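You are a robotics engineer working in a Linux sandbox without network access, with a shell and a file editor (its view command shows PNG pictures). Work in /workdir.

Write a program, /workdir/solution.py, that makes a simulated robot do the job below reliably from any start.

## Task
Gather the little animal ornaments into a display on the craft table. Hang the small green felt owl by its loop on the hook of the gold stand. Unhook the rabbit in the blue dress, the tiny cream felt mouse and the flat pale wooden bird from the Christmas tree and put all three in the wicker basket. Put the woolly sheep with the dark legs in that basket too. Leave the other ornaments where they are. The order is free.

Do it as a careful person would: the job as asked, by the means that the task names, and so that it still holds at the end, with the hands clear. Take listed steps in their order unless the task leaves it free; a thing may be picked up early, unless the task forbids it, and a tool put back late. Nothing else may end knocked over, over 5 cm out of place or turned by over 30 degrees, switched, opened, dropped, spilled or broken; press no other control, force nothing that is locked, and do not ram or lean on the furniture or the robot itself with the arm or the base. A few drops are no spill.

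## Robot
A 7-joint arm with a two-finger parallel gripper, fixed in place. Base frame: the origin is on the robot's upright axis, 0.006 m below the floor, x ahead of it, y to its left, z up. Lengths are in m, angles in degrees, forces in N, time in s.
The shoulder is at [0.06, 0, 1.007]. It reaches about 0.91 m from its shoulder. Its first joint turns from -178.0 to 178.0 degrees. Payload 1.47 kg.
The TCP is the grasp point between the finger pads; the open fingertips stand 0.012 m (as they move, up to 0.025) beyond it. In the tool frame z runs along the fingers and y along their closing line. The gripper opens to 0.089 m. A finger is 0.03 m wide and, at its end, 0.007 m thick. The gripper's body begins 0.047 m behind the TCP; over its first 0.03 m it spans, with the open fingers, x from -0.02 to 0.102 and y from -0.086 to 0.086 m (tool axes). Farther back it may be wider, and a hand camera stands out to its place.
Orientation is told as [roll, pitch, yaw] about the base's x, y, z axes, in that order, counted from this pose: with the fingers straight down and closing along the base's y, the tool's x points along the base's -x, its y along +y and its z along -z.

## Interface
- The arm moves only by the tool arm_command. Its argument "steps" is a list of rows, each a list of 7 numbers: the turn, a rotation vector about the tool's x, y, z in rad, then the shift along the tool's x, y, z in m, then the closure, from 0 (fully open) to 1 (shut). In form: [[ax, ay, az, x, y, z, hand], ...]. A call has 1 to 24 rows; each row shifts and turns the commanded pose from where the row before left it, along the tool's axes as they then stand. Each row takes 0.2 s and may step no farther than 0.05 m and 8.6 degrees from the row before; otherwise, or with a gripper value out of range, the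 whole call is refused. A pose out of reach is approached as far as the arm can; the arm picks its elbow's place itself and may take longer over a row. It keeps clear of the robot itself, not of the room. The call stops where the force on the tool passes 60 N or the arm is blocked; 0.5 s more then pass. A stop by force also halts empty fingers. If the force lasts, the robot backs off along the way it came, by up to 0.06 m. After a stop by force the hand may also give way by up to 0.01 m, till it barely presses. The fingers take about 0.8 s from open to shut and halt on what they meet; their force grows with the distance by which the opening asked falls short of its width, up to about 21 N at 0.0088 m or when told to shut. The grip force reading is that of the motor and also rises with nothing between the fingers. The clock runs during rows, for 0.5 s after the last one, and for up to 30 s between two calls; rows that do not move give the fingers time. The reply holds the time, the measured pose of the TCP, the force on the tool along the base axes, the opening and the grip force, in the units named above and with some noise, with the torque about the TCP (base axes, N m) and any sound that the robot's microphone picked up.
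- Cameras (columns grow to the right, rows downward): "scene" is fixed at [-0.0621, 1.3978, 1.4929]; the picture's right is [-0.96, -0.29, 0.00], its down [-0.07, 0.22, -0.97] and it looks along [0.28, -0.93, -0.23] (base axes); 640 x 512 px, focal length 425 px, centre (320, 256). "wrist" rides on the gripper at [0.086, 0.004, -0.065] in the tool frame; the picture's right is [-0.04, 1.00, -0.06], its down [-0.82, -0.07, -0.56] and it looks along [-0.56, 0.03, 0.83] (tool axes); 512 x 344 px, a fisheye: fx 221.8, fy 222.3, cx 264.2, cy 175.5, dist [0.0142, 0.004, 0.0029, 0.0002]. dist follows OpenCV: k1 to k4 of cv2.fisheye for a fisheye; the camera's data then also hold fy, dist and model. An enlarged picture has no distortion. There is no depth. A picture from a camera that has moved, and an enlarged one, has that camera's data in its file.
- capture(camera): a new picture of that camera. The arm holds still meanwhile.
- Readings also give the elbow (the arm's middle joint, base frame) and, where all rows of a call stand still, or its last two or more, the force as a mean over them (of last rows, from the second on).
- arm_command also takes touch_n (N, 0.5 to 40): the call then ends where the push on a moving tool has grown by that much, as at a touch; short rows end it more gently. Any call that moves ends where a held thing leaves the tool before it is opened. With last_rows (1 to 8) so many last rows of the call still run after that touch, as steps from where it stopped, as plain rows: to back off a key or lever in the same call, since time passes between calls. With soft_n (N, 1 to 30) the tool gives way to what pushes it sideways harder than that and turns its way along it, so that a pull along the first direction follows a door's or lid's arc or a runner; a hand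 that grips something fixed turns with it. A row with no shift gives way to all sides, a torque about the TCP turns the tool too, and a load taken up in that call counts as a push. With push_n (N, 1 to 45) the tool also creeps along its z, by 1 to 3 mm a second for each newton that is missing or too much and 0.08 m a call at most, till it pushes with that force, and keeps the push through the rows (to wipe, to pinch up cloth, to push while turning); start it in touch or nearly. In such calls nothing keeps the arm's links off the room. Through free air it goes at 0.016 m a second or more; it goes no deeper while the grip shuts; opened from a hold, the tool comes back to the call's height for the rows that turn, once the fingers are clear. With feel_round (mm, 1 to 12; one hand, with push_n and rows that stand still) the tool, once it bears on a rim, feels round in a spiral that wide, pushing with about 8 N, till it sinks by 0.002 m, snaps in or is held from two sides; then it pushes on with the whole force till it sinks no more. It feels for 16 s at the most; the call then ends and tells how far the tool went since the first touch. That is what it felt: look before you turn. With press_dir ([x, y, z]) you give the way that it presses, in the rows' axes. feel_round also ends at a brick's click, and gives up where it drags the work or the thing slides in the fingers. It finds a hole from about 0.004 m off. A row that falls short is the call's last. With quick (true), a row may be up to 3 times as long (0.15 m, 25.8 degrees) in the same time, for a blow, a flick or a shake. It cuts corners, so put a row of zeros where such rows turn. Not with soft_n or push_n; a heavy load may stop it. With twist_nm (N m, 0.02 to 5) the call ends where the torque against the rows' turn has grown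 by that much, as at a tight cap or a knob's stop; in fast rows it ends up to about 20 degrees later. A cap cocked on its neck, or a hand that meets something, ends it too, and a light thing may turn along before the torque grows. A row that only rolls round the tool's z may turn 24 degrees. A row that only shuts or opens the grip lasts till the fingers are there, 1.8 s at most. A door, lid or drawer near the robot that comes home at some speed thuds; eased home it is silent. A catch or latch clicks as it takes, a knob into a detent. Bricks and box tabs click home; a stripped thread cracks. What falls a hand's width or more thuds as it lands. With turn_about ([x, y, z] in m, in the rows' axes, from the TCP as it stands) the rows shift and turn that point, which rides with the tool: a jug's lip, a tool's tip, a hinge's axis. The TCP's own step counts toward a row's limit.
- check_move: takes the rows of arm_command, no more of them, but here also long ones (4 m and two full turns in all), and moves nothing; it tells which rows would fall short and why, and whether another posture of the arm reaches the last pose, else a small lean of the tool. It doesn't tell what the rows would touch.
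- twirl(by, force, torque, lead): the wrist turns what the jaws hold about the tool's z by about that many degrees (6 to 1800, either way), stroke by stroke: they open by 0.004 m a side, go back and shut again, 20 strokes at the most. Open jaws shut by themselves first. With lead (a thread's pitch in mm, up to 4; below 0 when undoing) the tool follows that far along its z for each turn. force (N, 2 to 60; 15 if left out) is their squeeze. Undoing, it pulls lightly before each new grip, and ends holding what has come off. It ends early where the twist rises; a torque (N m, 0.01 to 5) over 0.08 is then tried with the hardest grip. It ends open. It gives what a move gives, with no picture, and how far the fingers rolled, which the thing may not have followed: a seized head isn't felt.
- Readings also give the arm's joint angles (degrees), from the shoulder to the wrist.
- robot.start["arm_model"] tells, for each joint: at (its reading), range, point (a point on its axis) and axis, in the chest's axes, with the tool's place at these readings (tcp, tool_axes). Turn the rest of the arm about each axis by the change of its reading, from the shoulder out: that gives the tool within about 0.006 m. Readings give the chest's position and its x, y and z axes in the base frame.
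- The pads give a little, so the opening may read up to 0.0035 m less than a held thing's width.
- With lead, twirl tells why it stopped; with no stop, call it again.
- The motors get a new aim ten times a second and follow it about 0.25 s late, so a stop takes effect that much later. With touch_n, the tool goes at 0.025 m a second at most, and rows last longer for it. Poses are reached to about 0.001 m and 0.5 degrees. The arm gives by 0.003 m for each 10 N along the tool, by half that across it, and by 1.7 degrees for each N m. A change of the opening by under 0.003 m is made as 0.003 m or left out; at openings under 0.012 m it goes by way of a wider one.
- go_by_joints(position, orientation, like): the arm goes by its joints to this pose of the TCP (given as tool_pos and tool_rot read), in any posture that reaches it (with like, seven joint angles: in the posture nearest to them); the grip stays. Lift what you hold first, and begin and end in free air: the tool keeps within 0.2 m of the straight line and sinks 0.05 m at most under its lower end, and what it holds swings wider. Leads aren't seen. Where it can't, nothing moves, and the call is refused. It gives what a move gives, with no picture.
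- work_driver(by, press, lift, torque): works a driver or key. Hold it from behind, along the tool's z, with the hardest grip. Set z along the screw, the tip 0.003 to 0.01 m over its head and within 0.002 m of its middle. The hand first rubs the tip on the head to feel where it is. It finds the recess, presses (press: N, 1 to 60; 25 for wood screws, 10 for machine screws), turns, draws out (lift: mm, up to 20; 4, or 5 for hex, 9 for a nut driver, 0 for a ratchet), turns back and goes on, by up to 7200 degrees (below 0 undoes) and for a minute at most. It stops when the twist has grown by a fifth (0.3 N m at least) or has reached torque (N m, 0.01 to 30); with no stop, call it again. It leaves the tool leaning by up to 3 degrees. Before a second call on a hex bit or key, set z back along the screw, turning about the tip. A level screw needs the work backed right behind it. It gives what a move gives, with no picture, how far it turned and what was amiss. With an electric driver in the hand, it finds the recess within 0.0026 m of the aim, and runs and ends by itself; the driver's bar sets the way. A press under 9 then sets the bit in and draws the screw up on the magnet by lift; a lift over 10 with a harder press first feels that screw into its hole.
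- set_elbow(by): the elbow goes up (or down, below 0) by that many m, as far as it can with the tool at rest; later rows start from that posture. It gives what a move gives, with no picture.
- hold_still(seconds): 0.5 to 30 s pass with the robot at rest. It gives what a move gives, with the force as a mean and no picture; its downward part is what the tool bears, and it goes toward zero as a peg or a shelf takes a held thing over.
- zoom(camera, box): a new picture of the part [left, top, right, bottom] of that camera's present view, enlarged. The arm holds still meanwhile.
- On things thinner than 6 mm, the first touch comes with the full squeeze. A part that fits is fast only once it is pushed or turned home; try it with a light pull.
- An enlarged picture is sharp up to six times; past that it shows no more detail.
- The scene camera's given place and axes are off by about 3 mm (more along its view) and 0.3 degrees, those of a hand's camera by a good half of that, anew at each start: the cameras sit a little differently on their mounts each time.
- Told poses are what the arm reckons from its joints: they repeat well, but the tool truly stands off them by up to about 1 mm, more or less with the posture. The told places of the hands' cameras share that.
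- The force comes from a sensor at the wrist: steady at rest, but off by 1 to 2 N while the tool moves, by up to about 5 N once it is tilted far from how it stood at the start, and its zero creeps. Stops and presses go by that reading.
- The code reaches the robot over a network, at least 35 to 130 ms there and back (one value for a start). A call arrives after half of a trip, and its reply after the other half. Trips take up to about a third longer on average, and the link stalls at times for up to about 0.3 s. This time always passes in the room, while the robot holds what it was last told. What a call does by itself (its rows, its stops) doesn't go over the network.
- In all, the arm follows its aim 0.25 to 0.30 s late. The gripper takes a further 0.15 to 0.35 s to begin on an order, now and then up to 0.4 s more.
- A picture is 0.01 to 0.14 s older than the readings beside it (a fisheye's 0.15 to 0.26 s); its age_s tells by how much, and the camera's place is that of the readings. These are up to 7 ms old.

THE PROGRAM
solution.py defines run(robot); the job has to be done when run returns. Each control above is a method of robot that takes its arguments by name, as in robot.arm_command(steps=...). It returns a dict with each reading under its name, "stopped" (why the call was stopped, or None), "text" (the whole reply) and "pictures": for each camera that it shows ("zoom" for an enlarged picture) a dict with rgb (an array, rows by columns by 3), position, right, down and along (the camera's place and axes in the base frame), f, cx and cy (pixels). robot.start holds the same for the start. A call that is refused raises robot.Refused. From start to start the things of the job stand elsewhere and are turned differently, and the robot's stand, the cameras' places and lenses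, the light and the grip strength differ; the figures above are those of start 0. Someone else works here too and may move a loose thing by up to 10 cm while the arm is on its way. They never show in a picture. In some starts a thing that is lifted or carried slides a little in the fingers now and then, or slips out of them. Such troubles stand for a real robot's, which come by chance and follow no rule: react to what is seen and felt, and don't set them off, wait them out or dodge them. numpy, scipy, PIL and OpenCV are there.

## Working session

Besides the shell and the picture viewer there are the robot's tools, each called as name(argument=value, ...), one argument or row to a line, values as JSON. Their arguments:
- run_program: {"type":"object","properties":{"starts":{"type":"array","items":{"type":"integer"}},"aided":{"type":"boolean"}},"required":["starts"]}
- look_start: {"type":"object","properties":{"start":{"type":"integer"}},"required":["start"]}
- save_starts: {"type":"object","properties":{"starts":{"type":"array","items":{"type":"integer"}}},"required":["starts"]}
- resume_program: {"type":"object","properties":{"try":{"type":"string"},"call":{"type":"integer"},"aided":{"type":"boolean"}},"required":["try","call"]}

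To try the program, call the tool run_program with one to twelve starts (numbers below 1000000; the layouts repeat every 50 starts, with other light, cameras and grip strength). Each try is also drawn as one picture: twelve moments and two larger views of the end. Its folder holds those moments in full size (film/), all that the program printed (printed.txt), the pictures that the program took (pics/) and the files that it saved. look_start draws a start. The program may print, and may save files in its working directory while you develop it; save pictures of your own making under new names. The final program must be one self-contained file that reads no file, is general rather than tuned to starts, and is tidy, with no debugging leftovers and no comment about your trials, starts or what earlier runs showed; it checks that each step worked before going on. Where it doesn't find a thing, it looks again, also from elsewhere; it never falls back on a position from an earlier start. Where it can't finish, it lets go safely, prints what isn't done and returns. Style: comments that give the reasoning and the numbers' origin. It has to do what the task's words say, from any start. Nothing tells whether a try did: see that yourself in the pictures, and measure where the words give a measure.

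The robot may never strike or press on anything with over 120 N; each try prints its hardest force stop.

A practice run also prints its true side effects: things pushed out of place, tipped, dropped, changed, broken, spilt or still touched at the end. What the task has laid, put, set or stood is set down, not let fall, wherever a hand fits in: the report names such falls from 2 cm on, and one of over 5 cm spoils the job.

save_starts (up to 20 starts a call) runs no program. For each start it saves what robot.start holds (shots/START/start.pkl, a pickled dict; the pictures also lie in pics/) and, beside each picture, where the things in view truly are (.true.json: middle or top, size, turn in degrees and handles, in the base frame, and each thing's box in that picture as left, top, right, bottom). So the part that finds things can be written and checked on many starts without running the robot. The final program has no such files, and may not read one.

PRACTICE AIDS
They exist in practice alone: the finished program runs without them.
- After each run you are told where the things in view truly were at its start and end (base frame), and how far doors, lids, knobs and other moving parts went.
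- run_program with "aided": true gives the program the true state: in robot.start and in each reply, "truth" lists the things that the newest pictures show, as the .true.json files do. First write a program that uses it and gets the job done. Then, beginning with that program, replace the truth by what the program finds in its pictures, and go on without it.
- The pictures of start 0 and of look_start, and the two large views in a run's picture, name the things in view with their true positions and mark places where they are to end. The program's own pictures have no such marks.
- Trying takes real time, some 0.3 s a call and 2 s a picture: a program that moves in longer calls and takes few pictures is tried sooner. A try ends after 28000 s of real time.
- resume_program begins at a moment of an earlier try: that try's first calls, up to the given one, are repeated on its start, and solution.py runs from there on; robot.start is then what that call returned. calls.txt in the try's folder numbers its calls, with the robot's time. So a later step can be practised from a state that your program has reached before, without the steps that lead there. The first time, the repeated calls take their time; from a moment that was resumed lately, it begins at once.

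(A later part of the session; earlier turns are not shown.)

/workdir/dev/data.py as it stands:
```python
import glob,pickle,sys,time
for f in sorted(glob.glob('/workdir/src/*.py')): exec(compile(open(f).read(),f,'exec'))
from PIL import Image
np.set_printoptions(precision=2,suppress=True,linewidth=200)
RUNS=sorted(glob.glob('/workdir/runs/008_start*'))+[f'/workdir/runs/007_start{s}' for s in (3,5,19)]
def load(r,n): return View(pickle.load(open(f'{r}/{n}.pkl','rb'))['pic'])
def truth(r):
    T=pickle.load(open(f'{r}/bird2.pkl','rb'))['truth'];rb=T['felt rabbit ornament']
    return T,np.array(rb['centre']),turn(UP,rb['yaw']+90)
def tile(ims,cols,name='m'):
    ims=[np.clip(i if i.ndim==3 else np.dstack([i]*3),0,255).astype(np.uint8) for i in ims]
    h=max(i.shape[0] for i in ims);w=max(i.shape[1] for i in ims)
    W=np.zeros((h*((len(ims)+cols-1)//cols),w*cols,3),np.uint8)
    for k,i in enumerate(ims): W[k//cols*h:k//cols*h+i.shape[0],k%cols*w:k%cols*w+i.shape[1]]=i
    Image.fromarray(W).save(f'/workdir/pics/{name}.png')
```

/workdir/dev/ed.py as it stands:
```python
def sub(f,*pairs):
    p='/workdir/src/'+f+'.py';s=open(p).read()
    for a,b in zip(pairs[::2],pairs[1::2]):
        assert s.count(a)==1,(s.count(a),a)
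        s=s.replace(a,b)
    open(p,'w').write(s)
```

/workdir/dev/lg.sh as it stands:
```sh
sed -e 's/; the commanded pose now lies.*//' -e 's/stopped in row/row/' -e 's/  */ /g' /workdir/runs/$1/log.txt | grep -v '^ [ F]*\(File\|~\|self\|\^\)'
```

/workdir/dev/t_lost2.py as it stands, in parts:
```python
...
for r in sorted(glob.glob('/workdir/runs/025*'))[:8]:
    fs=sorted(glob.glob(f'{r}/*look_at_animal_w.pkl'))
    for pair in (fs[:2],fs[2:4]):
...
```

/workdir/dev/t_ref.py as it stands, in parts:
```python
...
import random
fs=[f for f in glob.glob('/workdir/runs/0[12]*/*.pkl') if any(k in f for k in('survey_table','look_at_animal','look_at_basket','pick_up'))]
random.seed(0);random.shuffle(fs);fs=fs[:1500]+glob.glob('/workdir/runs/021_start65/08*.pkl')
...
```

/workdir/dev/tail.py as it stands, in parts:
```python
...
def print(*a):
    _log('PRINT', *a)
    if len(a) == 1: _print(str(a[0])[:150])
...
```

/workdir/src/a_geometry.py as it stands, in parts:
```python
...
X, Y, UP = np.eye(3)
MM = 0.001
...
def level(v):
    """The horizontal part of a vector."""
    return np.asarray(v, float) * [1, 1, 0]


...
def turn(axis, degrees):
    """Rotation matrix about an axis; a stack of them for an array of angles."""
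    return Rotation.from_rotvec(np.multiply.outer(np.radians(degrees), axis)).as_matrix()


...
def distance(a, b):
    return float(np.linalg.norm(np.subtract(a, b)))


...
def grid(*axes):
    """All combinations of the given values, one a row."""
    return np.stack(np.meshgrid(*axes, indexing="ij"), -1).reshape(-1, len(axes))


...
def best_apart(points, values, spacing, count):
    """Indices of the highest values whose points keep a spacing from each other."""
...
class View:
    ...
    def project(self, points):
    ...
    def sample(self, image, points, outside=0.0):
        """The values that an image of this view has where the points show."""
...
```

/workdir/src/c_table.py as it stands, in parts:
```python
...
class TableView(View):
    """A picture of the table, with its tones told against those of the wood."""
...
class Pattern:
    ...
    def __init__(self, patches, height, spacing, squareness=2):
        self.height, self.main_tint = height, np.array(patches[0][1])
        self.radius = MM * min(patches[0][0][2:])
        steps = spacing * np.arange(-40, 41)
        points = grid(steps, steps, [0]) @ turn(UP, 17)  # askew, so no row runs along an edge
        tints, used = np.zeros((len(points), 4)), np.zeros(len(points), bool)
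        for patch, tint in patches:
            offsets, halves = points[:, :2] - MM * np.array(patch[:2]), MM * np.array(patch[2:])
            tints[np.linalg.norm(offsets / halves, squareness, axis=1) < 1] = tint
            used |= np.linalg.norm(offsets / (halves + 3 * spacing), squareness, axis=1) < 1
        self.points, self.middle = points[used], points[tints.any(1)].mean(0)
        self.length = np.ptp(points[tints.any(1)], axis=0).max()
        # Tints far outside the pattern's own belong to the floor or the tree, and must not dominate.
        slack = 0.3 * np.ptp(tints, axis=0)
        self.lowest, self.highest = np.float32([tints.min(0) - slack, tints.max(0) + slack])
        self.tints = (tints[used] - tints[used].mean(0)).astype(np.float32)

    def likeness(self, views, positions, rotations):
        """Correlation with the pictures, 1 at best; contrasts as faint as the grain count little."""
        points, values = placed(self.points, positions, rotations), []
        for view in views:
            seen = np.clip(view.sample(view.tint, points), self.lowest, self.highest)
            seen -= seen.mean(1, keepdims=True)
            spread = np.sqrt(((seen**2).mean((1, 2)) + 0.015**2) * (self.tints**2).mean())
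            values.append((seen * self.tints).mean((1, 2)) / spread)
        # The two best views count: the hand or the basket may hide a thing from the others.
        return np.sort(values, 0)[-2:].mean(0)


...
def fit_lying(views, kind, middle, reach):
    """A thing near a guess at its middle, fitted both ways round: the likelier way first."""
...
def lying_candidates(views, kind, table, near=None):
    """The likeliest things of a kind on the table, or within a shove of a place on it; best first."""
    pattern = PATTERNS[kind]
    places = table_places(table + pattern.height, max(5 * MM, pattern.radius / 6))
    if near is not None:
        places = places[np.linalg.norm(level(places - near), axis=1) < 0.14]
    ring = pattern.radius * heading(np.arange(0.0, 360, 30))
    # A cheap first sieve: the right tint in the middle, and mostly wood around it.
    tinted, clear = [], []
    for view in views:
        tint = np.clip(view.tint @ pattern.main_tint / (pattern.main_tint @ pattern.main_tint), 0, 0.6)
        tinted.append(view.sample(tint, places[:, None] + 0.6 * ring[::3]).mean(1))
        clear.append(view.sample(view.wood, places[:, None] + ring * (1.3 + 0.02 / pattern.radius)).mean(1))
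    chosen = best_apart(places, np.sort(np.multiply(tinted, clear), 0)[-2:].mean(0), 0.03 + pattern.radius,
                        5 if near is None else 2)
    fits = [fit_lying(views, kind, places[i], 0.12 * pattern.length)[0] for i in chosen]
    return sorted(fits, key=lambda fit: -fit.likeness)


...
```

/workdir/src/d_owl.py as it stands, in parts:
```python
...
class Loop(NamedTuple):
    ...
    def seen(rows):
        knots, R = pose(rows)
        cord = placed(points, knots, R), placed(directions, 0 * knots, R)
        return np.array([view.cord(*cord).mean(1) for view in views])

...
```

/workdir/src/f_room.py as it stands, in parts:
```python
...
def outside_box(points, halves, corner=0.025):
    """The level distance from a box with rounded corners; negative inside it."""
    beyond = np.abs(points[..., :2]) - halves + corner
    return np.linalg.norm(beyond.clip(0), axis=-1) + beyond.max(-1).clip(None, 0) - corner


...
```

View /workdir/pics/m.png

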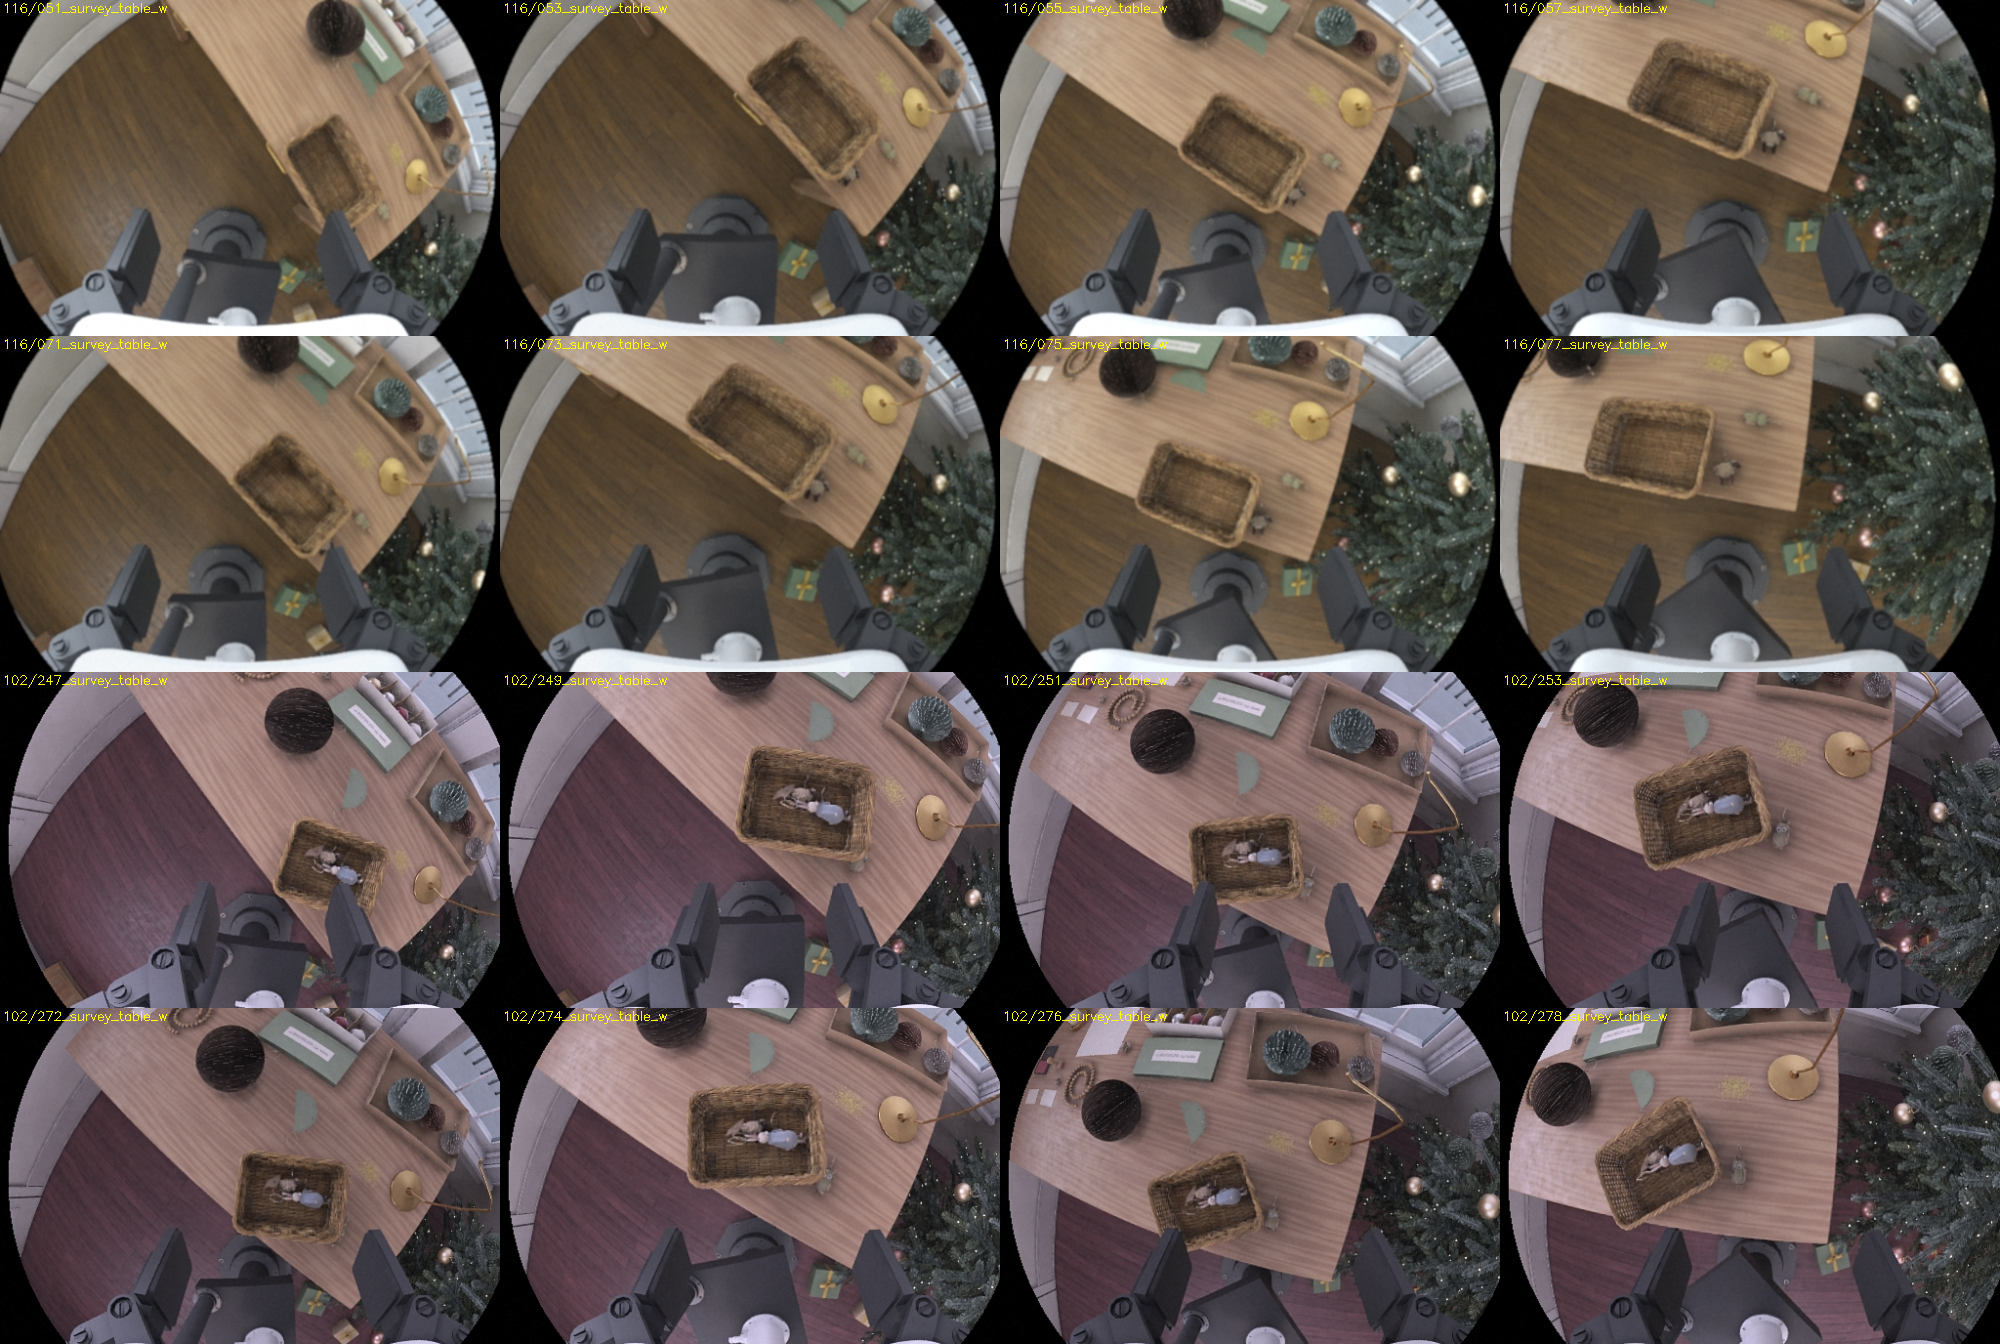

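```bash
cd /workdir/dev; cat > t_sieve.py <<'EOF'
from data import *
import os
N=dict(mouse='felt mouse ornament', rabbit='felt rabbit ornament', bird='wooden bird ornament',owl='felt owl ornament',sheep='felt sheep ornament',basket='wicker basket')
def cases(pats=('019*','02[0-5]*','029*','031_start116','031_start102')):
    for pat in pats:
      for r in sorted(glob.glob('/workdir/runs/'+pat)):
        fs=sorted(glob.glob(r+'/*survey_table_w.pkl'))
        if r[-12:] in ('025_start107','025_start116'): continue
        for i in range(0,min(len(fs)-3,16),4):
            D=[pickle.load(open(f,'rb')) for f in fs[i:i+4]];T=D[-1]['truth']
            if '031_' in r:
                if i==0: continue
                P,table=({'sheep':[0.336,0.382,0.766],'basket':[.227,.517,.803]},0.752) if '116' in r else ({'owl':[0.295,0.37,0.782],'basket':[.161,.475,.817]},0.766)
            else:
                if N['basket'] not in T: continue
                table=T[N['basket']]['centre'][2]-0.051;b=T[N['basket']]
                P={k:T[n]['centre'] for k,n in N.items() if n in T and abs(T[n]['centre'][2]-table-0.02)<0.04 and (k=='basket' or outside_box((np.array(T[n]['centre'])-b['centre'])@turn(UP,b['yaw']),[.11,.075])>0)}
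            yield r[-12:]+f'/{i//4}',[d['pic'] for d in D],table,{k:np.array(v) for k,v in P.items()}
if __name__=='__main__':
    ims=[]
    for name,pics,table,P in cases(('031_start116','031_start102')):
        V=[TableView(p) for p in pics];kind=list(P)[0]
        f=fit_lying(V,kind,P[kind],0.012)[0]
        print(name,kind,round(f.likeness,2),f.middle-P[kind],[round(fit_lying([v],kind,f.middle,0.003)[0].likeness,2) for v in V])
        g=np.linspace(-.08,.08,160); Q=(grid(g,g,[0])+P[kind]).reshape(160,160,3)
        for v in V[1:]: ims.append(np.hstack([v.sample(v.rgb,Q),128+600*v.sample(v.tint,Q)[...,:3],np.dstack([255*v.sample(v.wood,Q)]*3),np.dstack([60-700*v.sample(v.tint,Q)[...,1:3].sum(-1)]*3)]))
    tile(ims,3)
EOF
python3 t_sieve.py
```

```text
031_start116/1 sheep 0.52 [-0.01 -0.01 -0.01] [0.21, 0.46, 0.53, 0.6]
031_start116/2 sheep 0.62 [-0.01 -0.01  0.  ] [0.15, 0.54, 0.57, 0.68]
031_start116/3 sheep 0.64 [-0.01 -0.01  0.  ] [0.4, 0.62, 0.61, 0.67]
031_start102/1 owl 0.6 [-0.01 -0.01  0.  ] [0.33, 0.55, 0.59, 0.64]
031_start102/2 owl 0.61 [-0.01 -0.01  0.  ] [0.14, 0.61, 0.61, 0.62]
031_start102/3 owl 0.62 [-0.01 -0.01  0.01] [0.54, 0.65, 0.64, 0.62]
```

View /workdir/pics/m.png

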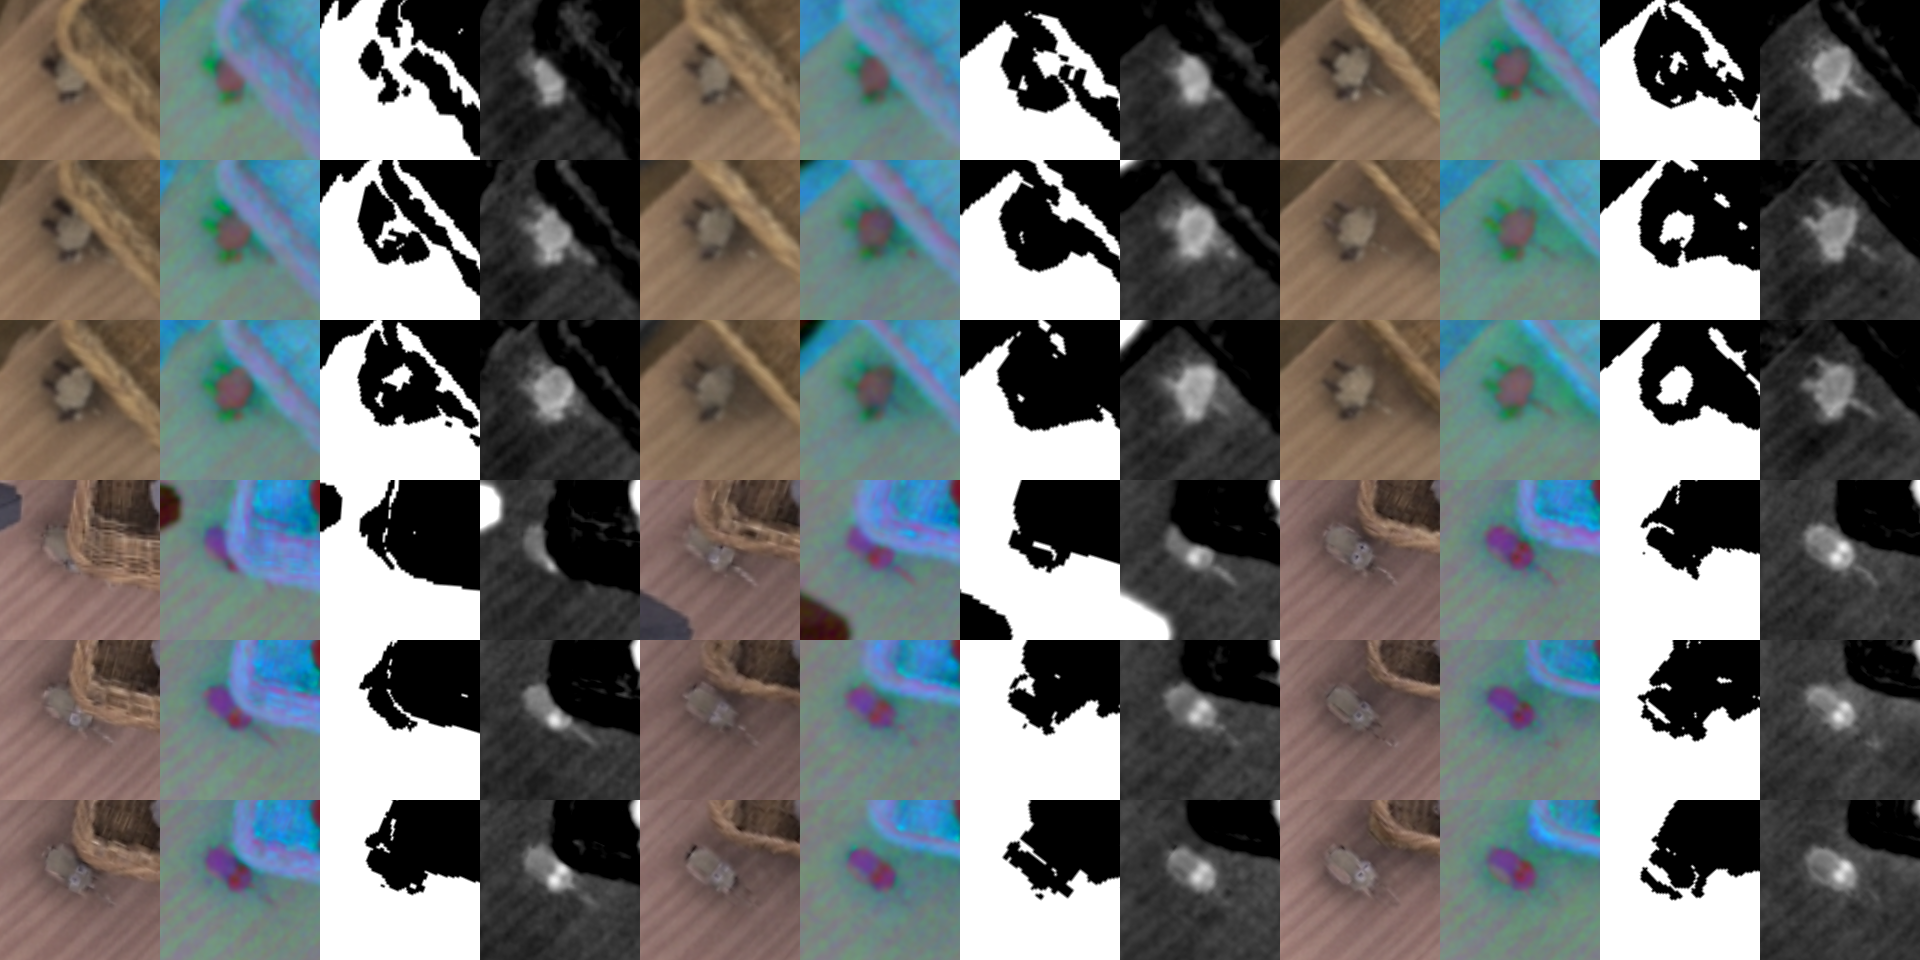

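```bash
cd /workdir/dev; cp -r ../src src_v2; cat > t_sieve2.py <<'EOF'
from t_sieve import *
import collections
if len(sys.argv)>1: exec(open('/workdir/dev/src_v2/c_table.py').read())
R=collections.defaultdict(list)
for name,pics,table,P in cases():
    if name.endswith('/0') and not name.startswith(('025','029')): continue
    V=[TableView(p) for p in pics]
    for kind,p in P.items():
        if kind=='basket' and not name.endswith('/0'): continue
        C=lying_candidates(V,kind,table)
        true=[f for f in C if distance(level(f.middle),level(p))<0.045];false=[f.likeness for f in C if all(distance(level(f.middle),level(q))>0.045 for k,q in P.items() if k!='basket' or kind=='basket')]
        R[kind].append((round(true[0].likeness,2) if true else 0,round(max(false+[0]),2),name, int(1000*distance(level(true[0].middle),level(p))) if true else 0))
for k,v in R.items():
    v.sort();print(k,len(v),'median',v[len(v)//2][0],'false max',sorted(x[1] for x in v)[-3:],'worst',v[:7], 'err',np.percentile([x[3] for x in v],[50,100]))
EOF
python3 - <<'EOF'
from ed import *
sub('c_table','''        self.height, self.main_tint = height, np.array(patches[0][1])
''','''        self.height = height
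        self.hue = np.multiply(patches[0][1], [0, 1, 1, 1])  # what is left of its main tint in any shade
''','''        self.tints = (tints[used] - tints[used].mean(0)).astype(np.float32)
''','''        self.slopes = np.float32(np.linalg.qr(self.points + UP)[0])
        self.tints = self.evened(np.float32(tints[used]))

    def evened(self, tints):
        """Tints without their mean and without any steady slope, such as the edge of a shadow gives."""
        return tints - self.slopes @ (self.slopes.T @ tints)
''','''            seen = np.clip(view.sample(view.tint, points), self.lowest, self.highest)
            seen -= seen.mean(1, keepdims=True)
''','''            seen = self.evened(np.clip(view.sample(view.tint, points), self.lowest, self.highest))
''')
p='/workdir/src/c_table.py';s=open(p).read()
a=s.index('    # A cheap first sieve');b=s.index('    fits = [fit_lying(views, kind, places[i]')
s=s[:a]+'''    inner, outer = places[:, None] + 0.6 * ring[::3], places[:, None] + ring * (1.3 + 0.02 / pattern.radius)
    # A cheap first sieve: the right hue in the middle, and wood rather than that hue around it.
    merits = []
    for view in views:
        hue = np.clip(view.tint @ pattern.hue / (pattern.hue @ pattern.hue), 0, 0.8)
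        merits.append((view.sample(hue, inner).mean(1) - view.sample(hue, outer).mean(1))
                      * np.sqrt(view.sample(view.wood, outer).mean(1)))
    chosen = best_apart(places, np.sort(merits, 0)[-2:].mean(0), 0.03 + pattern.radius, 6 if near is None else 3)
'''+s[b:]
open(p,'w').write(s)
EOF
(timeout 560 python3 t_sieve2.py old > /tmp/a.txt & timeout 560 python3 t_sieve2.py > /tmp/b.txt; wait); cat /tmp/a.txt; echo; cat /tmp/b.txt
```

```text
owl 51 median 0.68 false max [0.51, 0.51, 0.53] worst [(0, 0.15, '025_start118/3', 0), (0, 0.19, '/021_start58/3', 0), (0, 0.19, '031_start102/3', 0), (0, 0.23, '031_start102/2', 0), (0, 0.33, '031_start102/1', 0), (0, 0.47, '025_start117/2', 0), (0, 0.47, '025_start118/2', 0)] err [18. 22.]
sheep 37 median 0.72 false max [0.4, 0.46, 0.48] worst [(0, 0.19, '031_start116/3', 0), (0, 0.22, '/021_start58/3', 0), (0, 0.29, '/021_start58/2', 0), (0, 0.46, '031_start116/1', 0), (0, 0.48, '031_start116/2', 0), (0.63, 0.28, '029_start122/1', 12), (0.68, 0.37, '/021_start58/1', 12)] err [12. 16.]
basket 16 median 0.67 false max [0.4, 0.41, 0.44] worst [(0.46, 0.27, '025_start111/0', 11), (0.47, 0.31, '029_start111/0', 13), (0.55, 0.27, '029_start116/0', 10), (0.58, 0.4, '025_start119/0', 13), (0.62, 0.26, '025_start113/0', 6), (0.63, 0.35, '029_start122/0', 1), (0.64, 0.27, '025_start100/0', 2)] err [ 4. 13.]
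rabbit 7 median 0.79 false max [0.53, 0.54, 0.55] worst [(0, 0.48, '029_start118/1', 0), (0, 0.54, '029_start116/1', 0), (0.79, 0.51, '029_start111/1', 18), (0.79, 0.55, '029_start107/1', 15), (0.81, 0.47, '025_start118/3', 22), (0.86, 0.53, '029_start122/1', 21), (0.87, 0.5, '029_start120/1', 24)] err [18. 24.]
mouse 6 median 0.65 false max [0.16, 0.22, 0.27] worst [(0.6, 0.16, '029_start118/1', 18), (0.62, 0, '029_start122/1', 17), (0.62, 0.27, '029_start116/1', 18), (0.65, 0, '029_start107/1', 17), (0.71, 0, '029_start111/1', 13), (0.71, 0.22, '029_start120/1', 15)] err [17. 18.]
bird 5 median 0.66 false max [0.15, 0.29, 0.34] worst [(0.49, 0, '029_start107/1', 8), (0.56, 0, '029_start111/1', 10), (0.66, 0.15, '029_start122/1', 19), (0.67, 0.34, '029_start116/1', 20), (0.74, 0.29, '029_start120/1', 18)] err [18. 20.]

owl 51 median 0.69 false max [0.62, 0.62, 0.62] worst [(0.46, 0.6, '025_start117/2', 21), (0.48, 0.6, '/021_start58/3', 4), (0.55, 0.59, '/021_start55/2', 14), (0.57, 0.59, '025_start118/3', 33), (0.61, 0.59, '025_start118/2', 13), (0.62, 0.6, '031_start102/1', 16), (0.63, 0.6, '031_start102/2', 15)] err [19. 33.]
sheep 37 median 0.72 false max [0.52, 0.53, 0.53] worst [(0.53, 0.5, '031_start116/1', 11), (0.61, 0.52, '031_start116/2', 13), (0.63, 0.4, '029_start122/1', 13), (0.65, 0.5, '/021_start58/2', 10), (0.65, 0.5, '031_start116/3', 14), (0.66, 0.5, '/021_start58/3', 8), (0.67, 0, '029_start116/1', 12)] err [12. 16.]
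basket 16 median 0.67 false max [0.45, 0.46, 0.49] worst [(0.48, 0.32, '025_start111/0', 11), (0.49, 0.31, '029_start111/0', 10), (0.56, 0.32, '029_start116/0', 10), (0.57, 0.28, '025_start119/0', 14), (0.64, 0.32, '029_start122/0', 1), (0.64, 0.39, '025_start113/0', 5), (0.65, 0.42, '029_start107/0', 1)] err [ 3.5 14. ]
rabbit 7 median 0.81 false max [0.63, 0.65, 0.66] worst [(0.54, 0.63, '029_start118/1', 39), (0.64, 0.65, '029_start116/1', 10), (0.81, 0.58, '029_start111/1', 19), (0.81, 0.62, '029_start107/1', 18), (0.83, 0.61, '025_start118/3', 20), (0.86, 0.6, '029_start122/1', 21), (0.86, 0.66, '029_start120/1', 20)] err [20. 39.]
mouse 6 median 0.67 false max [0.44, 0.52, 0.56] worst [(0.6, 0.56, '029_start118/1', 16), (0.63, 0.31, '029_start116/1', 18), (0.64, 0.52, '029_start122/1', 17), (0.67, 0.43, '029_start107/1', 16), (0.72, 0, '029_start111/1', 14), (0.72, 0.44, '029_start120/1', 15)] err [16. 18.]
bird 5 median 0.66 false max [0.43, 0.49, 0.62] worst [(0.5, 0.49, '029_start107/1', 8), (0.58, 0, '029_start111/1', 11), (0.66, 0.43, '029_start122/1', 20), (0.68, 0.37, '029_start116/1', 20), (0.76, 0.62, '029_start120/1', 19)] err [19. 20.]
```

```bash
cd /workdir; for s in 108 110; do sh dev/lg.sh 031_start$s | grep -A14 -B8 -m1 "fell short" | cut -c1-190 | sed 's/ origin=.*//'; echo; done; sh dev/lg.sh 031_start117 | grep "lay_in_basket:109[357]" | cut -c1-150
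```

```text
166 unhook:1188 t259 [ 0.249 -0.452 1.6 ] [ 41 -52 -47 68 -25 44 -21] [ 2.4 -1.1 2.1] 0.0543 0.0
167 unhook:1190 t264 [ 0.336 -0.48 1.6 ] [ 57 -45 -59 57 -26 39 -22] [ 2.4 -1. 2. ] 0.0543 0.1
168 take:740 t265 [ 0.332 -0.486 1.601] [ 57 -46 -60 57 -26 39 -22] [ 0.6 -7.7 6.8] 0.0137 27.4
169 take:741 t266 [ 0.333 -0.485 1.601] [ 57 -45 -60 57 -26 39 -22] [ 0.1 -6.8 6. ] 0.0141 28.0
170 unhook:1194 t268 [ 0.336 -0.486 1.608] [ 60 -43 -62 53 -25 41 -21] [ 1. -10.2 -0.7] 0.0106 27.8
171 unhook:1199 t270 [ 0.336 -0.486 1.608] [ 60 -43 -62 52 -25 41 -21] [ 2.6 -1.3 1.9] 0.0251 0.0
172 unhook:1199 t272 [ 0.336 -0.486 1.608] [ 60 -43 -62 52 -25 41 -21] [ 2.6 -1.3 1.9] 0.0399 0.0
173 unhook:1199 t273 [ 0.336 -0.486 1.608] [ 60 -43 -62 52 -25 41 -21] [ 2.6 -1.4 2. ] 0.0551 0.1
PRINT The rabbit: the arm fell short of a pose.
174 to_table:933 t276 [ 0.254 -0.443 1.603] [ 41 -52 -46 68 -24 44 -24] [ 2.7 -1.2 1.6] 0.0551 0.0
PRINT On the way back: the arm fell short of a pose.
175 face_tree:929 t278 [ 0.184 -0.284 1.51 ] [-20 -60 -12 115 -62 46 40] [ 2. -3.5 1.8] 0.0551 0.0
176 pass_gate:924 t281 [ 0.418 -0.018 1.502] [ 23 -47 -10 108 -32 41 21] [ 1.8 -0.4 1.7] 0.0551 0.0
177 to_table:938 t284 [0.449 0.157 1.22 ] [ 36 -4 -13 79 -1 105 0] [ 0.1 -0.7 0.5] 0.0551 0.0
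178 straighten:757 t285 [0.45 0.157 1.221] [ 36 -4 -13 78 -1 105 0] [ 0.1 -0.4 -0.2] 0.0551 0.1
 FIT Hanging rabbit/4 kind=rabbit knot=[ 0.352 -0.5 1.634] plate_yaw=106.97 loop_yaw=5.66 body=0.63 loop=0.38
 FIT Hanging rabbit/4 kind=rabbit knot=[ 0.352 -0.5 1.634] plate_yaw=26.88 loop_yaw=5.95 body=0.63 loop=0.38
179 to_table:938 t287 [0.449 0.157 1.219] [ 36 -4 -13 79 -1 105 1] [ 0.1 -0.5 -0.2] 0.0551 0.1
180 straighten:757 t288 [0.449 0.157 1.219] [ 36 -4 -13 79 -1 105 1] [ 0.1 -0.4 -0.2] 0.0551 0.1
181 pass_gate:924 t291 [ 0.419 -0.019 1.5 ] [ 21 -47 -10 108 -30 40 20] [ 2.2 -0.1 1.5] 0.0551 0.0
182 face_tree:929 t293 [ 0.217 -0.269 1.51 ] [-19 -59 -11 116 -57 41 37] [ 2.2 -3. 1.7] 0.0551 0.0
183 find_hanging:1164 t296 [ 0.324 -0.383 1.552] [-19 -28 -20 93 -58 33 43] [ 1.7 -3.2 1.5] 0.0551 0.0
185 find_hanging:1164 t298 [ 0.275 -0.412 1.612] [ 1 -28 -37 77 -40 36 17] [ 2.1 -2.8 1.9] 0.0551 0.0

166 unhook:1188 t273 [ 0.581 -0.063 1.605] [ 99 -47 -56 71 1 27 -40] [ 0.5 0.8 -1.2] 0.0549 0.1
167 unhook:1190 t277 [ 0.652 -0.004 1.605] [121 -42 -71 57 0 26 -42] [ 0.5 0.7 -1.1] 0.0549 0.1
168 take:740 t279 [ 0.65 -0.007 1.61 ] [121 -42 -71 57 0 25 -41] [ 1.1 -1.7 8. ] 0.0141 27.4
169 take:741 t280 [ 0.65 -0.006 1.61 ] [121 -42 -71 56 0 25 -41] [ 1.7 -1.3 8.9] 0.0141 28.0
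170 unhook:1194 t281 [ 0.653 -0.004 1.613] [124 -41 -74 53 -1 27 -41] [ 2.3 -1.8 -1. ] 0.0117 27.1
171 unhook:1199 t283 [ 0.653 -0.001 1.614] [125 -41 -74 52 -1 28 -41] [ 0.3 1. -1. ] 0.0261 0.0
172 unhook:1199 t285 [ 0.652 -0.001 1.614] [125 -41 -74 52 -1 28 -41] [ 0.2 0.9 -0.9] 0.0399 0.1
173 unhook:1199 t286 [ 0.652 -0.001 1.614] [125 -41 -74 52 -1 28 -41] [ 0.3 0.9 -0.9] 0.0552 0.1
PRINT The rabbit: the arm fell short of a pose.
174 to_table:933 t289 [ 0.582 -0.062 1.605] [ 99 -47 -56 72 1 27 -41] [ 0.5 0.6 -1.1] 0.0552 0.0
175 face_tree:929 t291 [ 0.368 -0.036 1.511] [ 1 -56 -3 120 -13 26 10] [ 0.6 0.6 -0.9] 0.0552 0.1
176 pass_gate:924 t295 [0.297 0.272 1.499] [ 44 -46 2 110 6 35 -4] [ 0.2 0.2 -0.8] 0.0552 0.0
177 to_table:938 t298 [0.175 0.403 1.22 ] [ 51 -4 21 79 2 105 -2] [-0.1 0.2 -0.1] 0.0552 0.0
178 straighten:757 t299 [0.175 0.403 1.22 ] [ 67 -4 6 79 1 105 -1] [-0.2 -0.3 -0.1] 0.0552 0.1
 FIT Hanging rabbit/4 kind=rabbit knot=[0.659 0.001 1.638] plate_yaw=329.12 loop_yaw=38.97 body=0.66 loop=0.48
 FIT Hanging rabbit/4 kind=rabbit knot=[0.66 0.001 1.638] plate_yaw=23.5 loop_yaw=41.62 body=0.66 loop=0.52
179 to_table:938 t301 [0.175 0.404 1.22 ] [ 67 -3 6 78 0 106 0] [-0.3 0. -0.1] 0.0552 0.0
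180 straighten:757 t302 [0.175 0.404 1.22 ] [ 67 -3 6 78 0 106 0] [-0.3 0. -0.2] 0.0552 0.1
181 pass_gate:924 t306 [0.296 0.272 1.5 ] [ 55 -46 -3 110 -8 36 5] [ 0.2 0.5 -0.7] 0.0552 0.1
182 face_tree:929 t308 [ 0.368 -0. 1.511] [ 16 -56 -6 119 -27 28 19] [ 0.4 0.5 -0.8] 0.0552 0.1
183 find_hanging:1164 t311 [0.545 0.034 1.546] [ 8 -22 -2 94 -32 21 29] [ 0.4 0.7 -0.8] 0.0552 0.0
185 find_hanging:1164 t313 [ 0.545 -0.025 1.605] [ 29 -18 -23 78 -6 28 -2] [ 0.2 0.3 -0.6] 0.0552 0.0
187 find_hanging:1164 t314 [ 0.543 -0.086 1.546] [ 44 -30 -38 92 6 23 -23] [ 0.3 0.4 -0.7] 0.0552 0.0

34 lay_in_basket:1093 t58 [0.514 0.261 0.947] [ 4 -1 28 130 -18 31 38] [ 0.1 -0.1 0.3] 0.0276 23.5
35 lay_in_basket:1095 t60 [0.514 0.259 0.898] [ 4 4 27 132 -28 24 47] [ 0.5 -0.5 0.5] 0.0276 23.6
36 lay_in_basket:1097 t65 [0.515 0.259 0.81 ] [ 11 17 16 131 -54 15 69] [ 0.7 -0.3 0.5] 0.0276 23.1 row 20: TOUCH
96 lay_in_basket:1093 t145 [0.507 0.221 0.952] [ 11 -7 18 135 -16 30 37] [ 0.1 -0.1 0.2] 0.012 28.2
97 lay_in_basket:1095 t147 [0.505 0.219 0.902] [ 10 -1 18 138 -23 23 43] [0.5 0.1 1. ] 0.012 28.2
98 lay_in_basket:1097 t152 [0.507 0.22 0.801] [ 15 14 8 136 -55 11 71] [ 0. -0.8 1.5] 0.012 27.9 row 22: TOUCH
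144 lay_in_basket:1093 t235 [0.509 0.19 0.948] [ 26 4 -4 115 0 60 -73] [-0.1 0.2 0.5] 0.0048 26.2
145 lay_in_basket:1095 t238 [0.509 0.189 0.897] [ 26 8 -3 119 0 53 -72] [-0.3 -0.1 1. ] 0.0048 26.4
146 lay_in_basket:1097 t242 [0.509 0.189 0.811] [ 25 17 -2 124 1 40 -73] [0.5 0. 0.8] 0.0048 26.3 row 20: TOUCH
192 lay_in_basket:1093 t316 [0.501 0.271 0.95 ] [ 34 7 -7 113 15 56 -77] [ 0.3 -0.8 0.9] 0.0103 27.4
193 lay_in_basket:1095 t318 [0.502 0.27 0.9 ] [ 33 11 -6 117 17 49 -79] [-0.1 -0.9 1. ] 0.0103 27.4
194 lay_in_basket:1097 t322 [0.503 0.27 0.841] [ 33 16 -5 120 19 41 -82] [ 0.3 -0.3 0.6] 0.0103 28.2 row 15: TOUCH
199 lay_in_basket:1093 t331 [0.502 0.269 0.95 ] [ 31 6 -4 114 14 56 -75] [ 0.6 -0.8 0.6] 0.0103 28.2
200 lay_in_basket:1095 t334 [0.502 0.268 0.899] [ 30 10 -3 118 16 49 -77] [ 0. -0.3 0.5] 0.0103 28.1
201 lay_in_basket:1097 t338 [0.501 0.268 0.841] [ 33 16 -5 121 19 41 -81] [-0.4 -0.4 0.6] 0.0101 28.3 row 14: TOUCH
206 lay_in_basket:1093 t346 [0.52 0.301 0.949] [ 32 9 3 113 -8 48 34] [0.1 0. 0.3] 0.0101 28.0
207 lay_in_basket:1095 t349 [0.519 0.302 0.9 ] [ 32 12 3 116 -10 41 35] [ 0. -0.2 0.5] 0.0101 27.7
208 lay_in_basket:1097 t354 [0.518 0.301 0.818] [ 33 20 2 120 -13 29 38] [-0.3 -0.7 1.4] 0.0101 27.7 row 19: TOUCH
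```

```bash
cd /workdir/dev; cat > t_unhook.py <<'EOF'
import re,glob,sys,numpy as np
np.set_printoptions(precision=1,suppress=True,linewidth=200)
for f in sorted(glob.glob(f'/workdir/runs/{sys.argv[1]}/log.txt')):
    out=[];cur=None
    for l in open(f):
        m=re.search(r'FIT Hanging  kind=(\w+)',l)
        if m: cur=[m[1],[]];out.append(cur);continue
        m=re.match(r'\d+ (\w+):\d+ t\d+ \[(.*?)\] \[(.*?)\] \[(.*?)\] (\S+)',l)
        if m and cur:
            if m[1] in('unhook','take','draw'): cur[1].append((m[1],np.array(m[4].split(),float),float(m[5])))
            else: cur=None
    s=''
    for k,L in out:
        F=[np.linalg.norm(x[1]-L[1][1]) for x in L]
        s+=f'| {k} '+' '.join(f'{x:.0f}' for x in F[2:6])+f' draw {max(F[6:]+[0]):.0f} n{len(F)-6} gap {L[-1][2]} '
    print(f[-20:-8],s)
EOF
python3 t_unhook.py '0[23][19]*' | grep '|'; cat > t_false.py <<'EOF'
from t_sieve import *
ims=[]
for name,pics,table,P in cases(('021_start58','021_start55','025_start117','025_start118','031_start102')):
    if name[-1] not in '23': continue
    V=[TableView(p) for p in pics]
    for f in lying_candidates(V,'owl',table)[:3]:
        g=np.linspace(-.08,.08,160); Q=(grid(g,g,[0])+f.middle).reshape(160,160,3)
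        im=V[3].sample(V[3].rgb,Q).copy();cv2.putText(im,f'{name[-5:]} {f.likeness:.2f} h{1000*(f.middle[2]-table):.0f}',(2,12),0,0.42,(255,255,0),1);ims.append(im)
tile(ims,9)
EOF
python3 t_false.py
```

```text
029_start107 | mouse 0 2 3 1 draw 1 n15 gap 0.0124 | bird 0 1 1 0 draw 1 n15 gap 0.0048 | rabbit 0 4 6 0 draw 1 n15 gap 0.0108 
029_start111 | mouse 0 0 0 0 draw 1 n15 gap 0.0128 | bird 0 1 1 1 draw 1 n15 gap 0.0048 | rabbit 0 4 5 0 draw 1 n15 gap 0.0116 
029_start116 | mouse 0 1 1 1 draw 1 n15 gap 0.0129 | bird 1 2 3 0 draw 1 n15 gap 0.0049 | rabbit 1 5 4 1 draw 4 n16 gap 0.0099 
029_start118 | mouse 0 1 1 1 draw 1 n15 gap 0.012 | bird 2 2 2 2 draw 10 n39 gap 0.0547 | rabbit 0 7 7 1 draw 1 n15 gap 0.0101 
029_start120 | mouse 0 0 0 0 draw 1 n15 gap 0.0124 | bird 0 0 0 0 draw 0 n15 gap 0.0048 | rabbit 0 6 6 3 draw 0 n15 gap 0.0115 
029_start122 | mouse 0 0 0 0 draw 0 n15 gap 0.0125 | bird 0 3 3 0 draw 0 n15 gap 0.0047 | rabbit 0 6 7 3 draw 1 n15 gap 0.0117 
031_start102 | mouse 0 0 0 0 draw 1 n15 gap 0.0123 | bird 0 1 1 0 draw 1 n15 gap 0.0048 | rabbit 0 5 6 0 draw 1 n15 gap 0.0108 
031_start103 | mouse 0 1 1 0 draw 1 n15 gap 0.0124 | bird 1 3 4 0 draw 1 n15 gap 0.0048 | rabbit 0 8 11 0 draw 1 n15 gap 0.0103 
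031_start105 | mouse 0 0 0 0 draw 1 n15 gap 0.0125 | bird 0 2 2 1 draw 1 n15 gap 0.005 | rabbit 0 5 5 1 draw 2 n15 gap 0.0112 
031_start107 | mouse 0 1 1 0 draw 1 n15 gap 0.0124 | bird 1 3 3 0 draw 1 n15 gap 0.0048 | rabbit 0 5 5 0 draw 0 n15 gap 0.0108 
031_start108 | mouse 0 0 0 0 draw 1 n15 gap 0.0129 | bird 0 0 0 0 draw 0 n15 gap 0.0049 | rabbit 0 8 7 10 draw 0 n3 gap 0.0551 | rabbit 0 6 7 5 draw 5 n17 gap 0.0103 
031_start110 | mouse 0 0 0 0 draw 0 n15 gap 0.0129 | bird 0 2 3 0 draw 0 n15 gap 0.0048 | rabbit 0 10 10 3 draw 0 n3 gap 0.0552 | rabbit 0 7 11 4 draw 2 n16 gap 0.0105 
031_start111 | mouse 0 0 0 0 draw 1 n15 gap 0.0128 | bird 0 0 0 0 draw 1 n15 gap 0.0048 | rabbit 1 5 6 2 draw 1 n15 gap 0.0116 
031_start112 | mouse 0 0 0 1 draw 1 n15 gap 0.0123 | bird 0 1 1 1 draw 1 n15 gap 0.0049 | rabbit 0 6 5 6 draw 5 n19 gap 0.0112 
031_start116 | mouse 0 1 1 1 draw 1 n15 gap 0.0129 | bird 0 1 1 1 draw 1 n15 gap 0.0049 | rabbit 0 7 9 3 draw 4 n17 gap 0.0099 
031_start117 | mouse 0 1 1 0 draw 1 n15 gap 0.0125 | bird 0 3 3 1 draw 1 n15 gap 0.0048 | rabbit 0 7 7 1 draw 1 n15 gap 0.0103 
031_start118 | mouse 0 0 1 0 draw 1 n15 gap 0.0125 | bird 2 0 1 0 draw 1 n15 gap 0.0048 | rabbit 0 6 7 1 draw 1 n15 gap 0.0101 
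031_start119 | mouse 0 1 1 0 draw 1 n15 gap 0.0121 | bird 0 3 3 0 draw 1 n15 gap 0.0049 | rabbit 0 7 7 1 draw 1 n15 gap 0.0104 
```

View /workdir/pics/m.png

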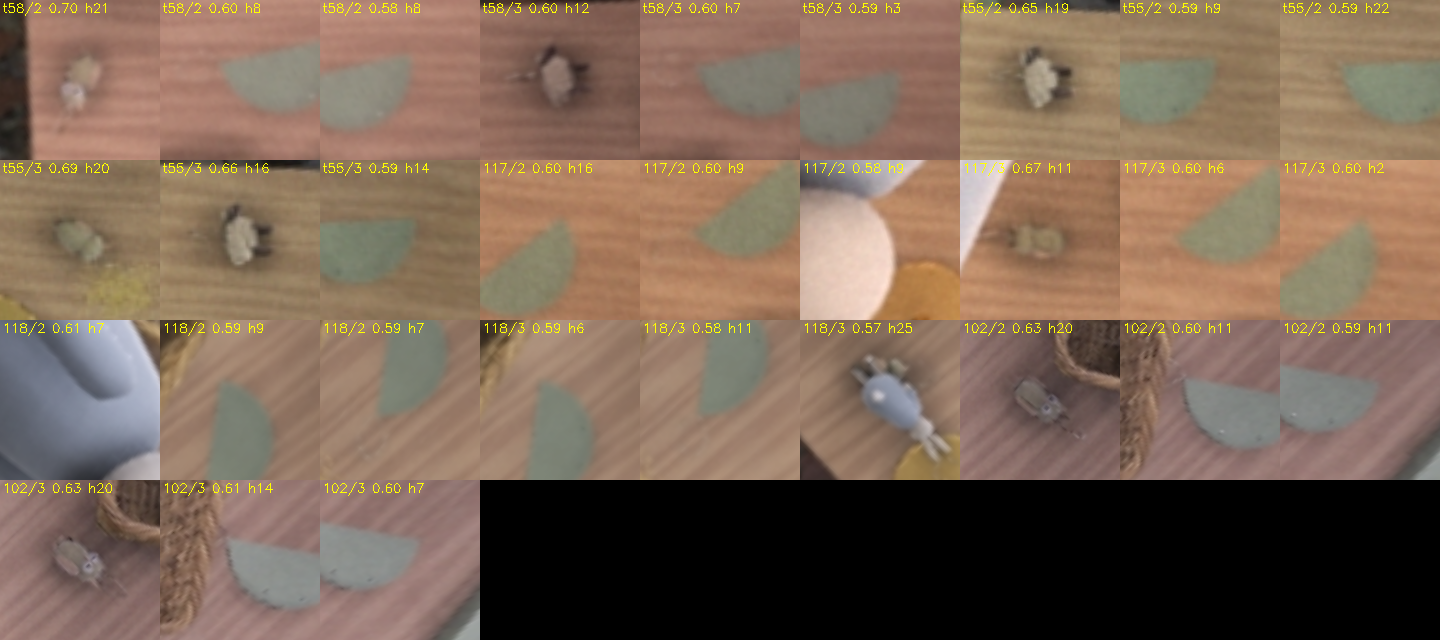

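```bash
cd /workdir/dev; cat > t_hue.py <<'EOF'
from t_sieve import *
import collections
def patch(views,middle):
    steps=MM*np.arange(-120,121,2)
    places=middle+grid(steps,steps,[0]).reshape(121,121,3)
    best=max((v.sample(v.tint,places) for v in views),key=lambda t:-t[55:66,55:66,1:3].clip(-0.15).sum())
    grey=-best[...,1:3].sum(-1)
    pale=(grey>0.6*np.median(grey[56:65,56:65]))&(best[...,0]>np.median(best[56:65,56:65,0])-0.12)
    pale=cv2.morphologyEx(np.uint8(pale),cv2.MORPH_OPEN,np.ones((3,3)));pale[59:62,59:62]=1
    _,lab=cv2.connectedComponents(pale);m=lab==lab[60,60]
    ring=cv2.dilate(np.uint8(m),np.ones((17,17)))>cv2.dilate(np.uint8(m),np.ones((7,7)))
    t=best[m].mean(0);u=t-np.median(best[ring],0)
    return int(m.sum()*4),round(np.degrees(np.arctan2(-t[2],-t[1]))),round(np.degrees(np.arctan2(-u[2],-u[1])))
R=collections.defaultdict(list)
for r in sorted(glob.glob('/workdir/runs/0[12]*')):
    fs=sorted(glob.glob(f'{r}/*look_at_animal_w.pkl'))[:16]
    for k in ('mouse','bird','rabbit'): fs+=sorted(glob.glob(f'{r}/*_{k}_w.pkl'))
    if r[-12:] in ('025_start107','025_start116','025_start117','025_start118'): continue
    for i in range(0,len(fs)-1,2):
        D=[pickle.load(open(f,'rb')) for f in fs[i:i+2]];T=D[1]['truth']
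        if N['basket'] not in T: continue
        V=[TableView(d['pic']) for d in D];table=T[N['basket']]['centre'][2]-0.051
        for k,n in [*N.items(),('paper','small green fold-out paper ornament')]:
            if k=='basket' or n not in T: continue
            c=np.array(T[n]['centre'])
            if abs(c[2]-table)>0.035 or not all(((v.project(c)>60)&(v.project(c)<v.size-60)).all() for v in V): continue
            if distance(level(c),level(T[N['basket']]['centre']))<0.09: continue
            f=fit_lying(V,'owl' if k=='paper' else k,c,0.01)[0]
            R[k].append((*patch(V,f.middle),round(f.likeness,2),r[-12:]+fs[i].split('/')[-1][:3]))
for k,v in R.items():
    print(k,len(v))
    for j,n in enumerate(('area','hue','localhue','like')): 
        w=sorted(v,key=lambda x:x[j]);print('   ',n,[x[j] for x in w[:4]],w[len(w)//2][j],[x[j] for x in w[-4:]],w[0][-1],w[-1][-1])
EOF
timeout 560 python3 t_hue.py
```

```text
sheep 25
    area [716, 1064, 1068, 1072] 1132 [1188, 1204, 1208, 1236] /019_start53018 /021_start65084
    hue [40, 41, 44, 45] 54 [59, 60, 62, 64] /021_start58143 025_start101020
    localhue [32, 32, 36, 41] 49 [54, 56, 59, 60] /021_start58123 025_start101020
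    like [0.68, 0.7, 0.71, 0.71] 0.74 [0.75, 0.75, 0.75, 0.76] /021_start58105 /021_start65047
owl 66
    area [568, 652, 924, 976] 1236 [1368, 1384, 1400, 1428] /021_start62146 /021_start65118
    hue [10, 12, 14, 15] 34 [50, 50, 50, 52] /021_start58018 /019_start53162
    localhue [15, 15, 18, 18] 33 [49, 51, 51, 52] 025_start113165 025_start101211
    like [0.33, 0.49, 0.59, 0.6] 0.74 [0.78, 0.78, 0.78, 0.78] /021_start62146 025_start111312
mouse 9
    area [272, 292, 296, 296] 300 [304, 372, 376, 400] 029_start118190 029_start107173
    hue [53, 54, 54, 54] 57 [57, 59, 59, 64] 029_start122173 029_start120173
    localhue [53, 54, 54, 54] 55 [56, 56, 56, 65] 029_start116178 029_start120173
    like [0.64, 0.66, 0.69, 0.69] 0.72 [0.72, 0.72, 0.74, 0.78] 029_start116174 029_start120173
bird 8
    area [272, 444, 500, 720] 984 [984, 984, 988, 1020] 029_start111173 029_start120177
    hue [54, 56, 57, 59] 60 [60, 61, 61, 63] 029_start116178 029_start107173
    localhue [48, 50, 53, 53] 55 [55, 57, 58, 60] 029_start122177 029_start107173
    like [0.45, 0.49, 0.5, 0.56] 0.65 [0.65, 0.71, 0.73, 0.74] 029_start107177 029_start116174
rabbit 3
    area [1748, 2076, 2452] 2076 [1748, 2076, 2452] 029_start118194 029_start120181
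    hue [49, 52, 61] 52 [49, 52, 61] 029_start118194 029_start120181
    localhue [46, 50, 58] 50 [46, 50, 58] 029_start118194 029_start120181
    like [0.46, 0.84, 0.87] 0.84 [0.46, 0.84, 0.87] 029_start118194 029_start120181
```

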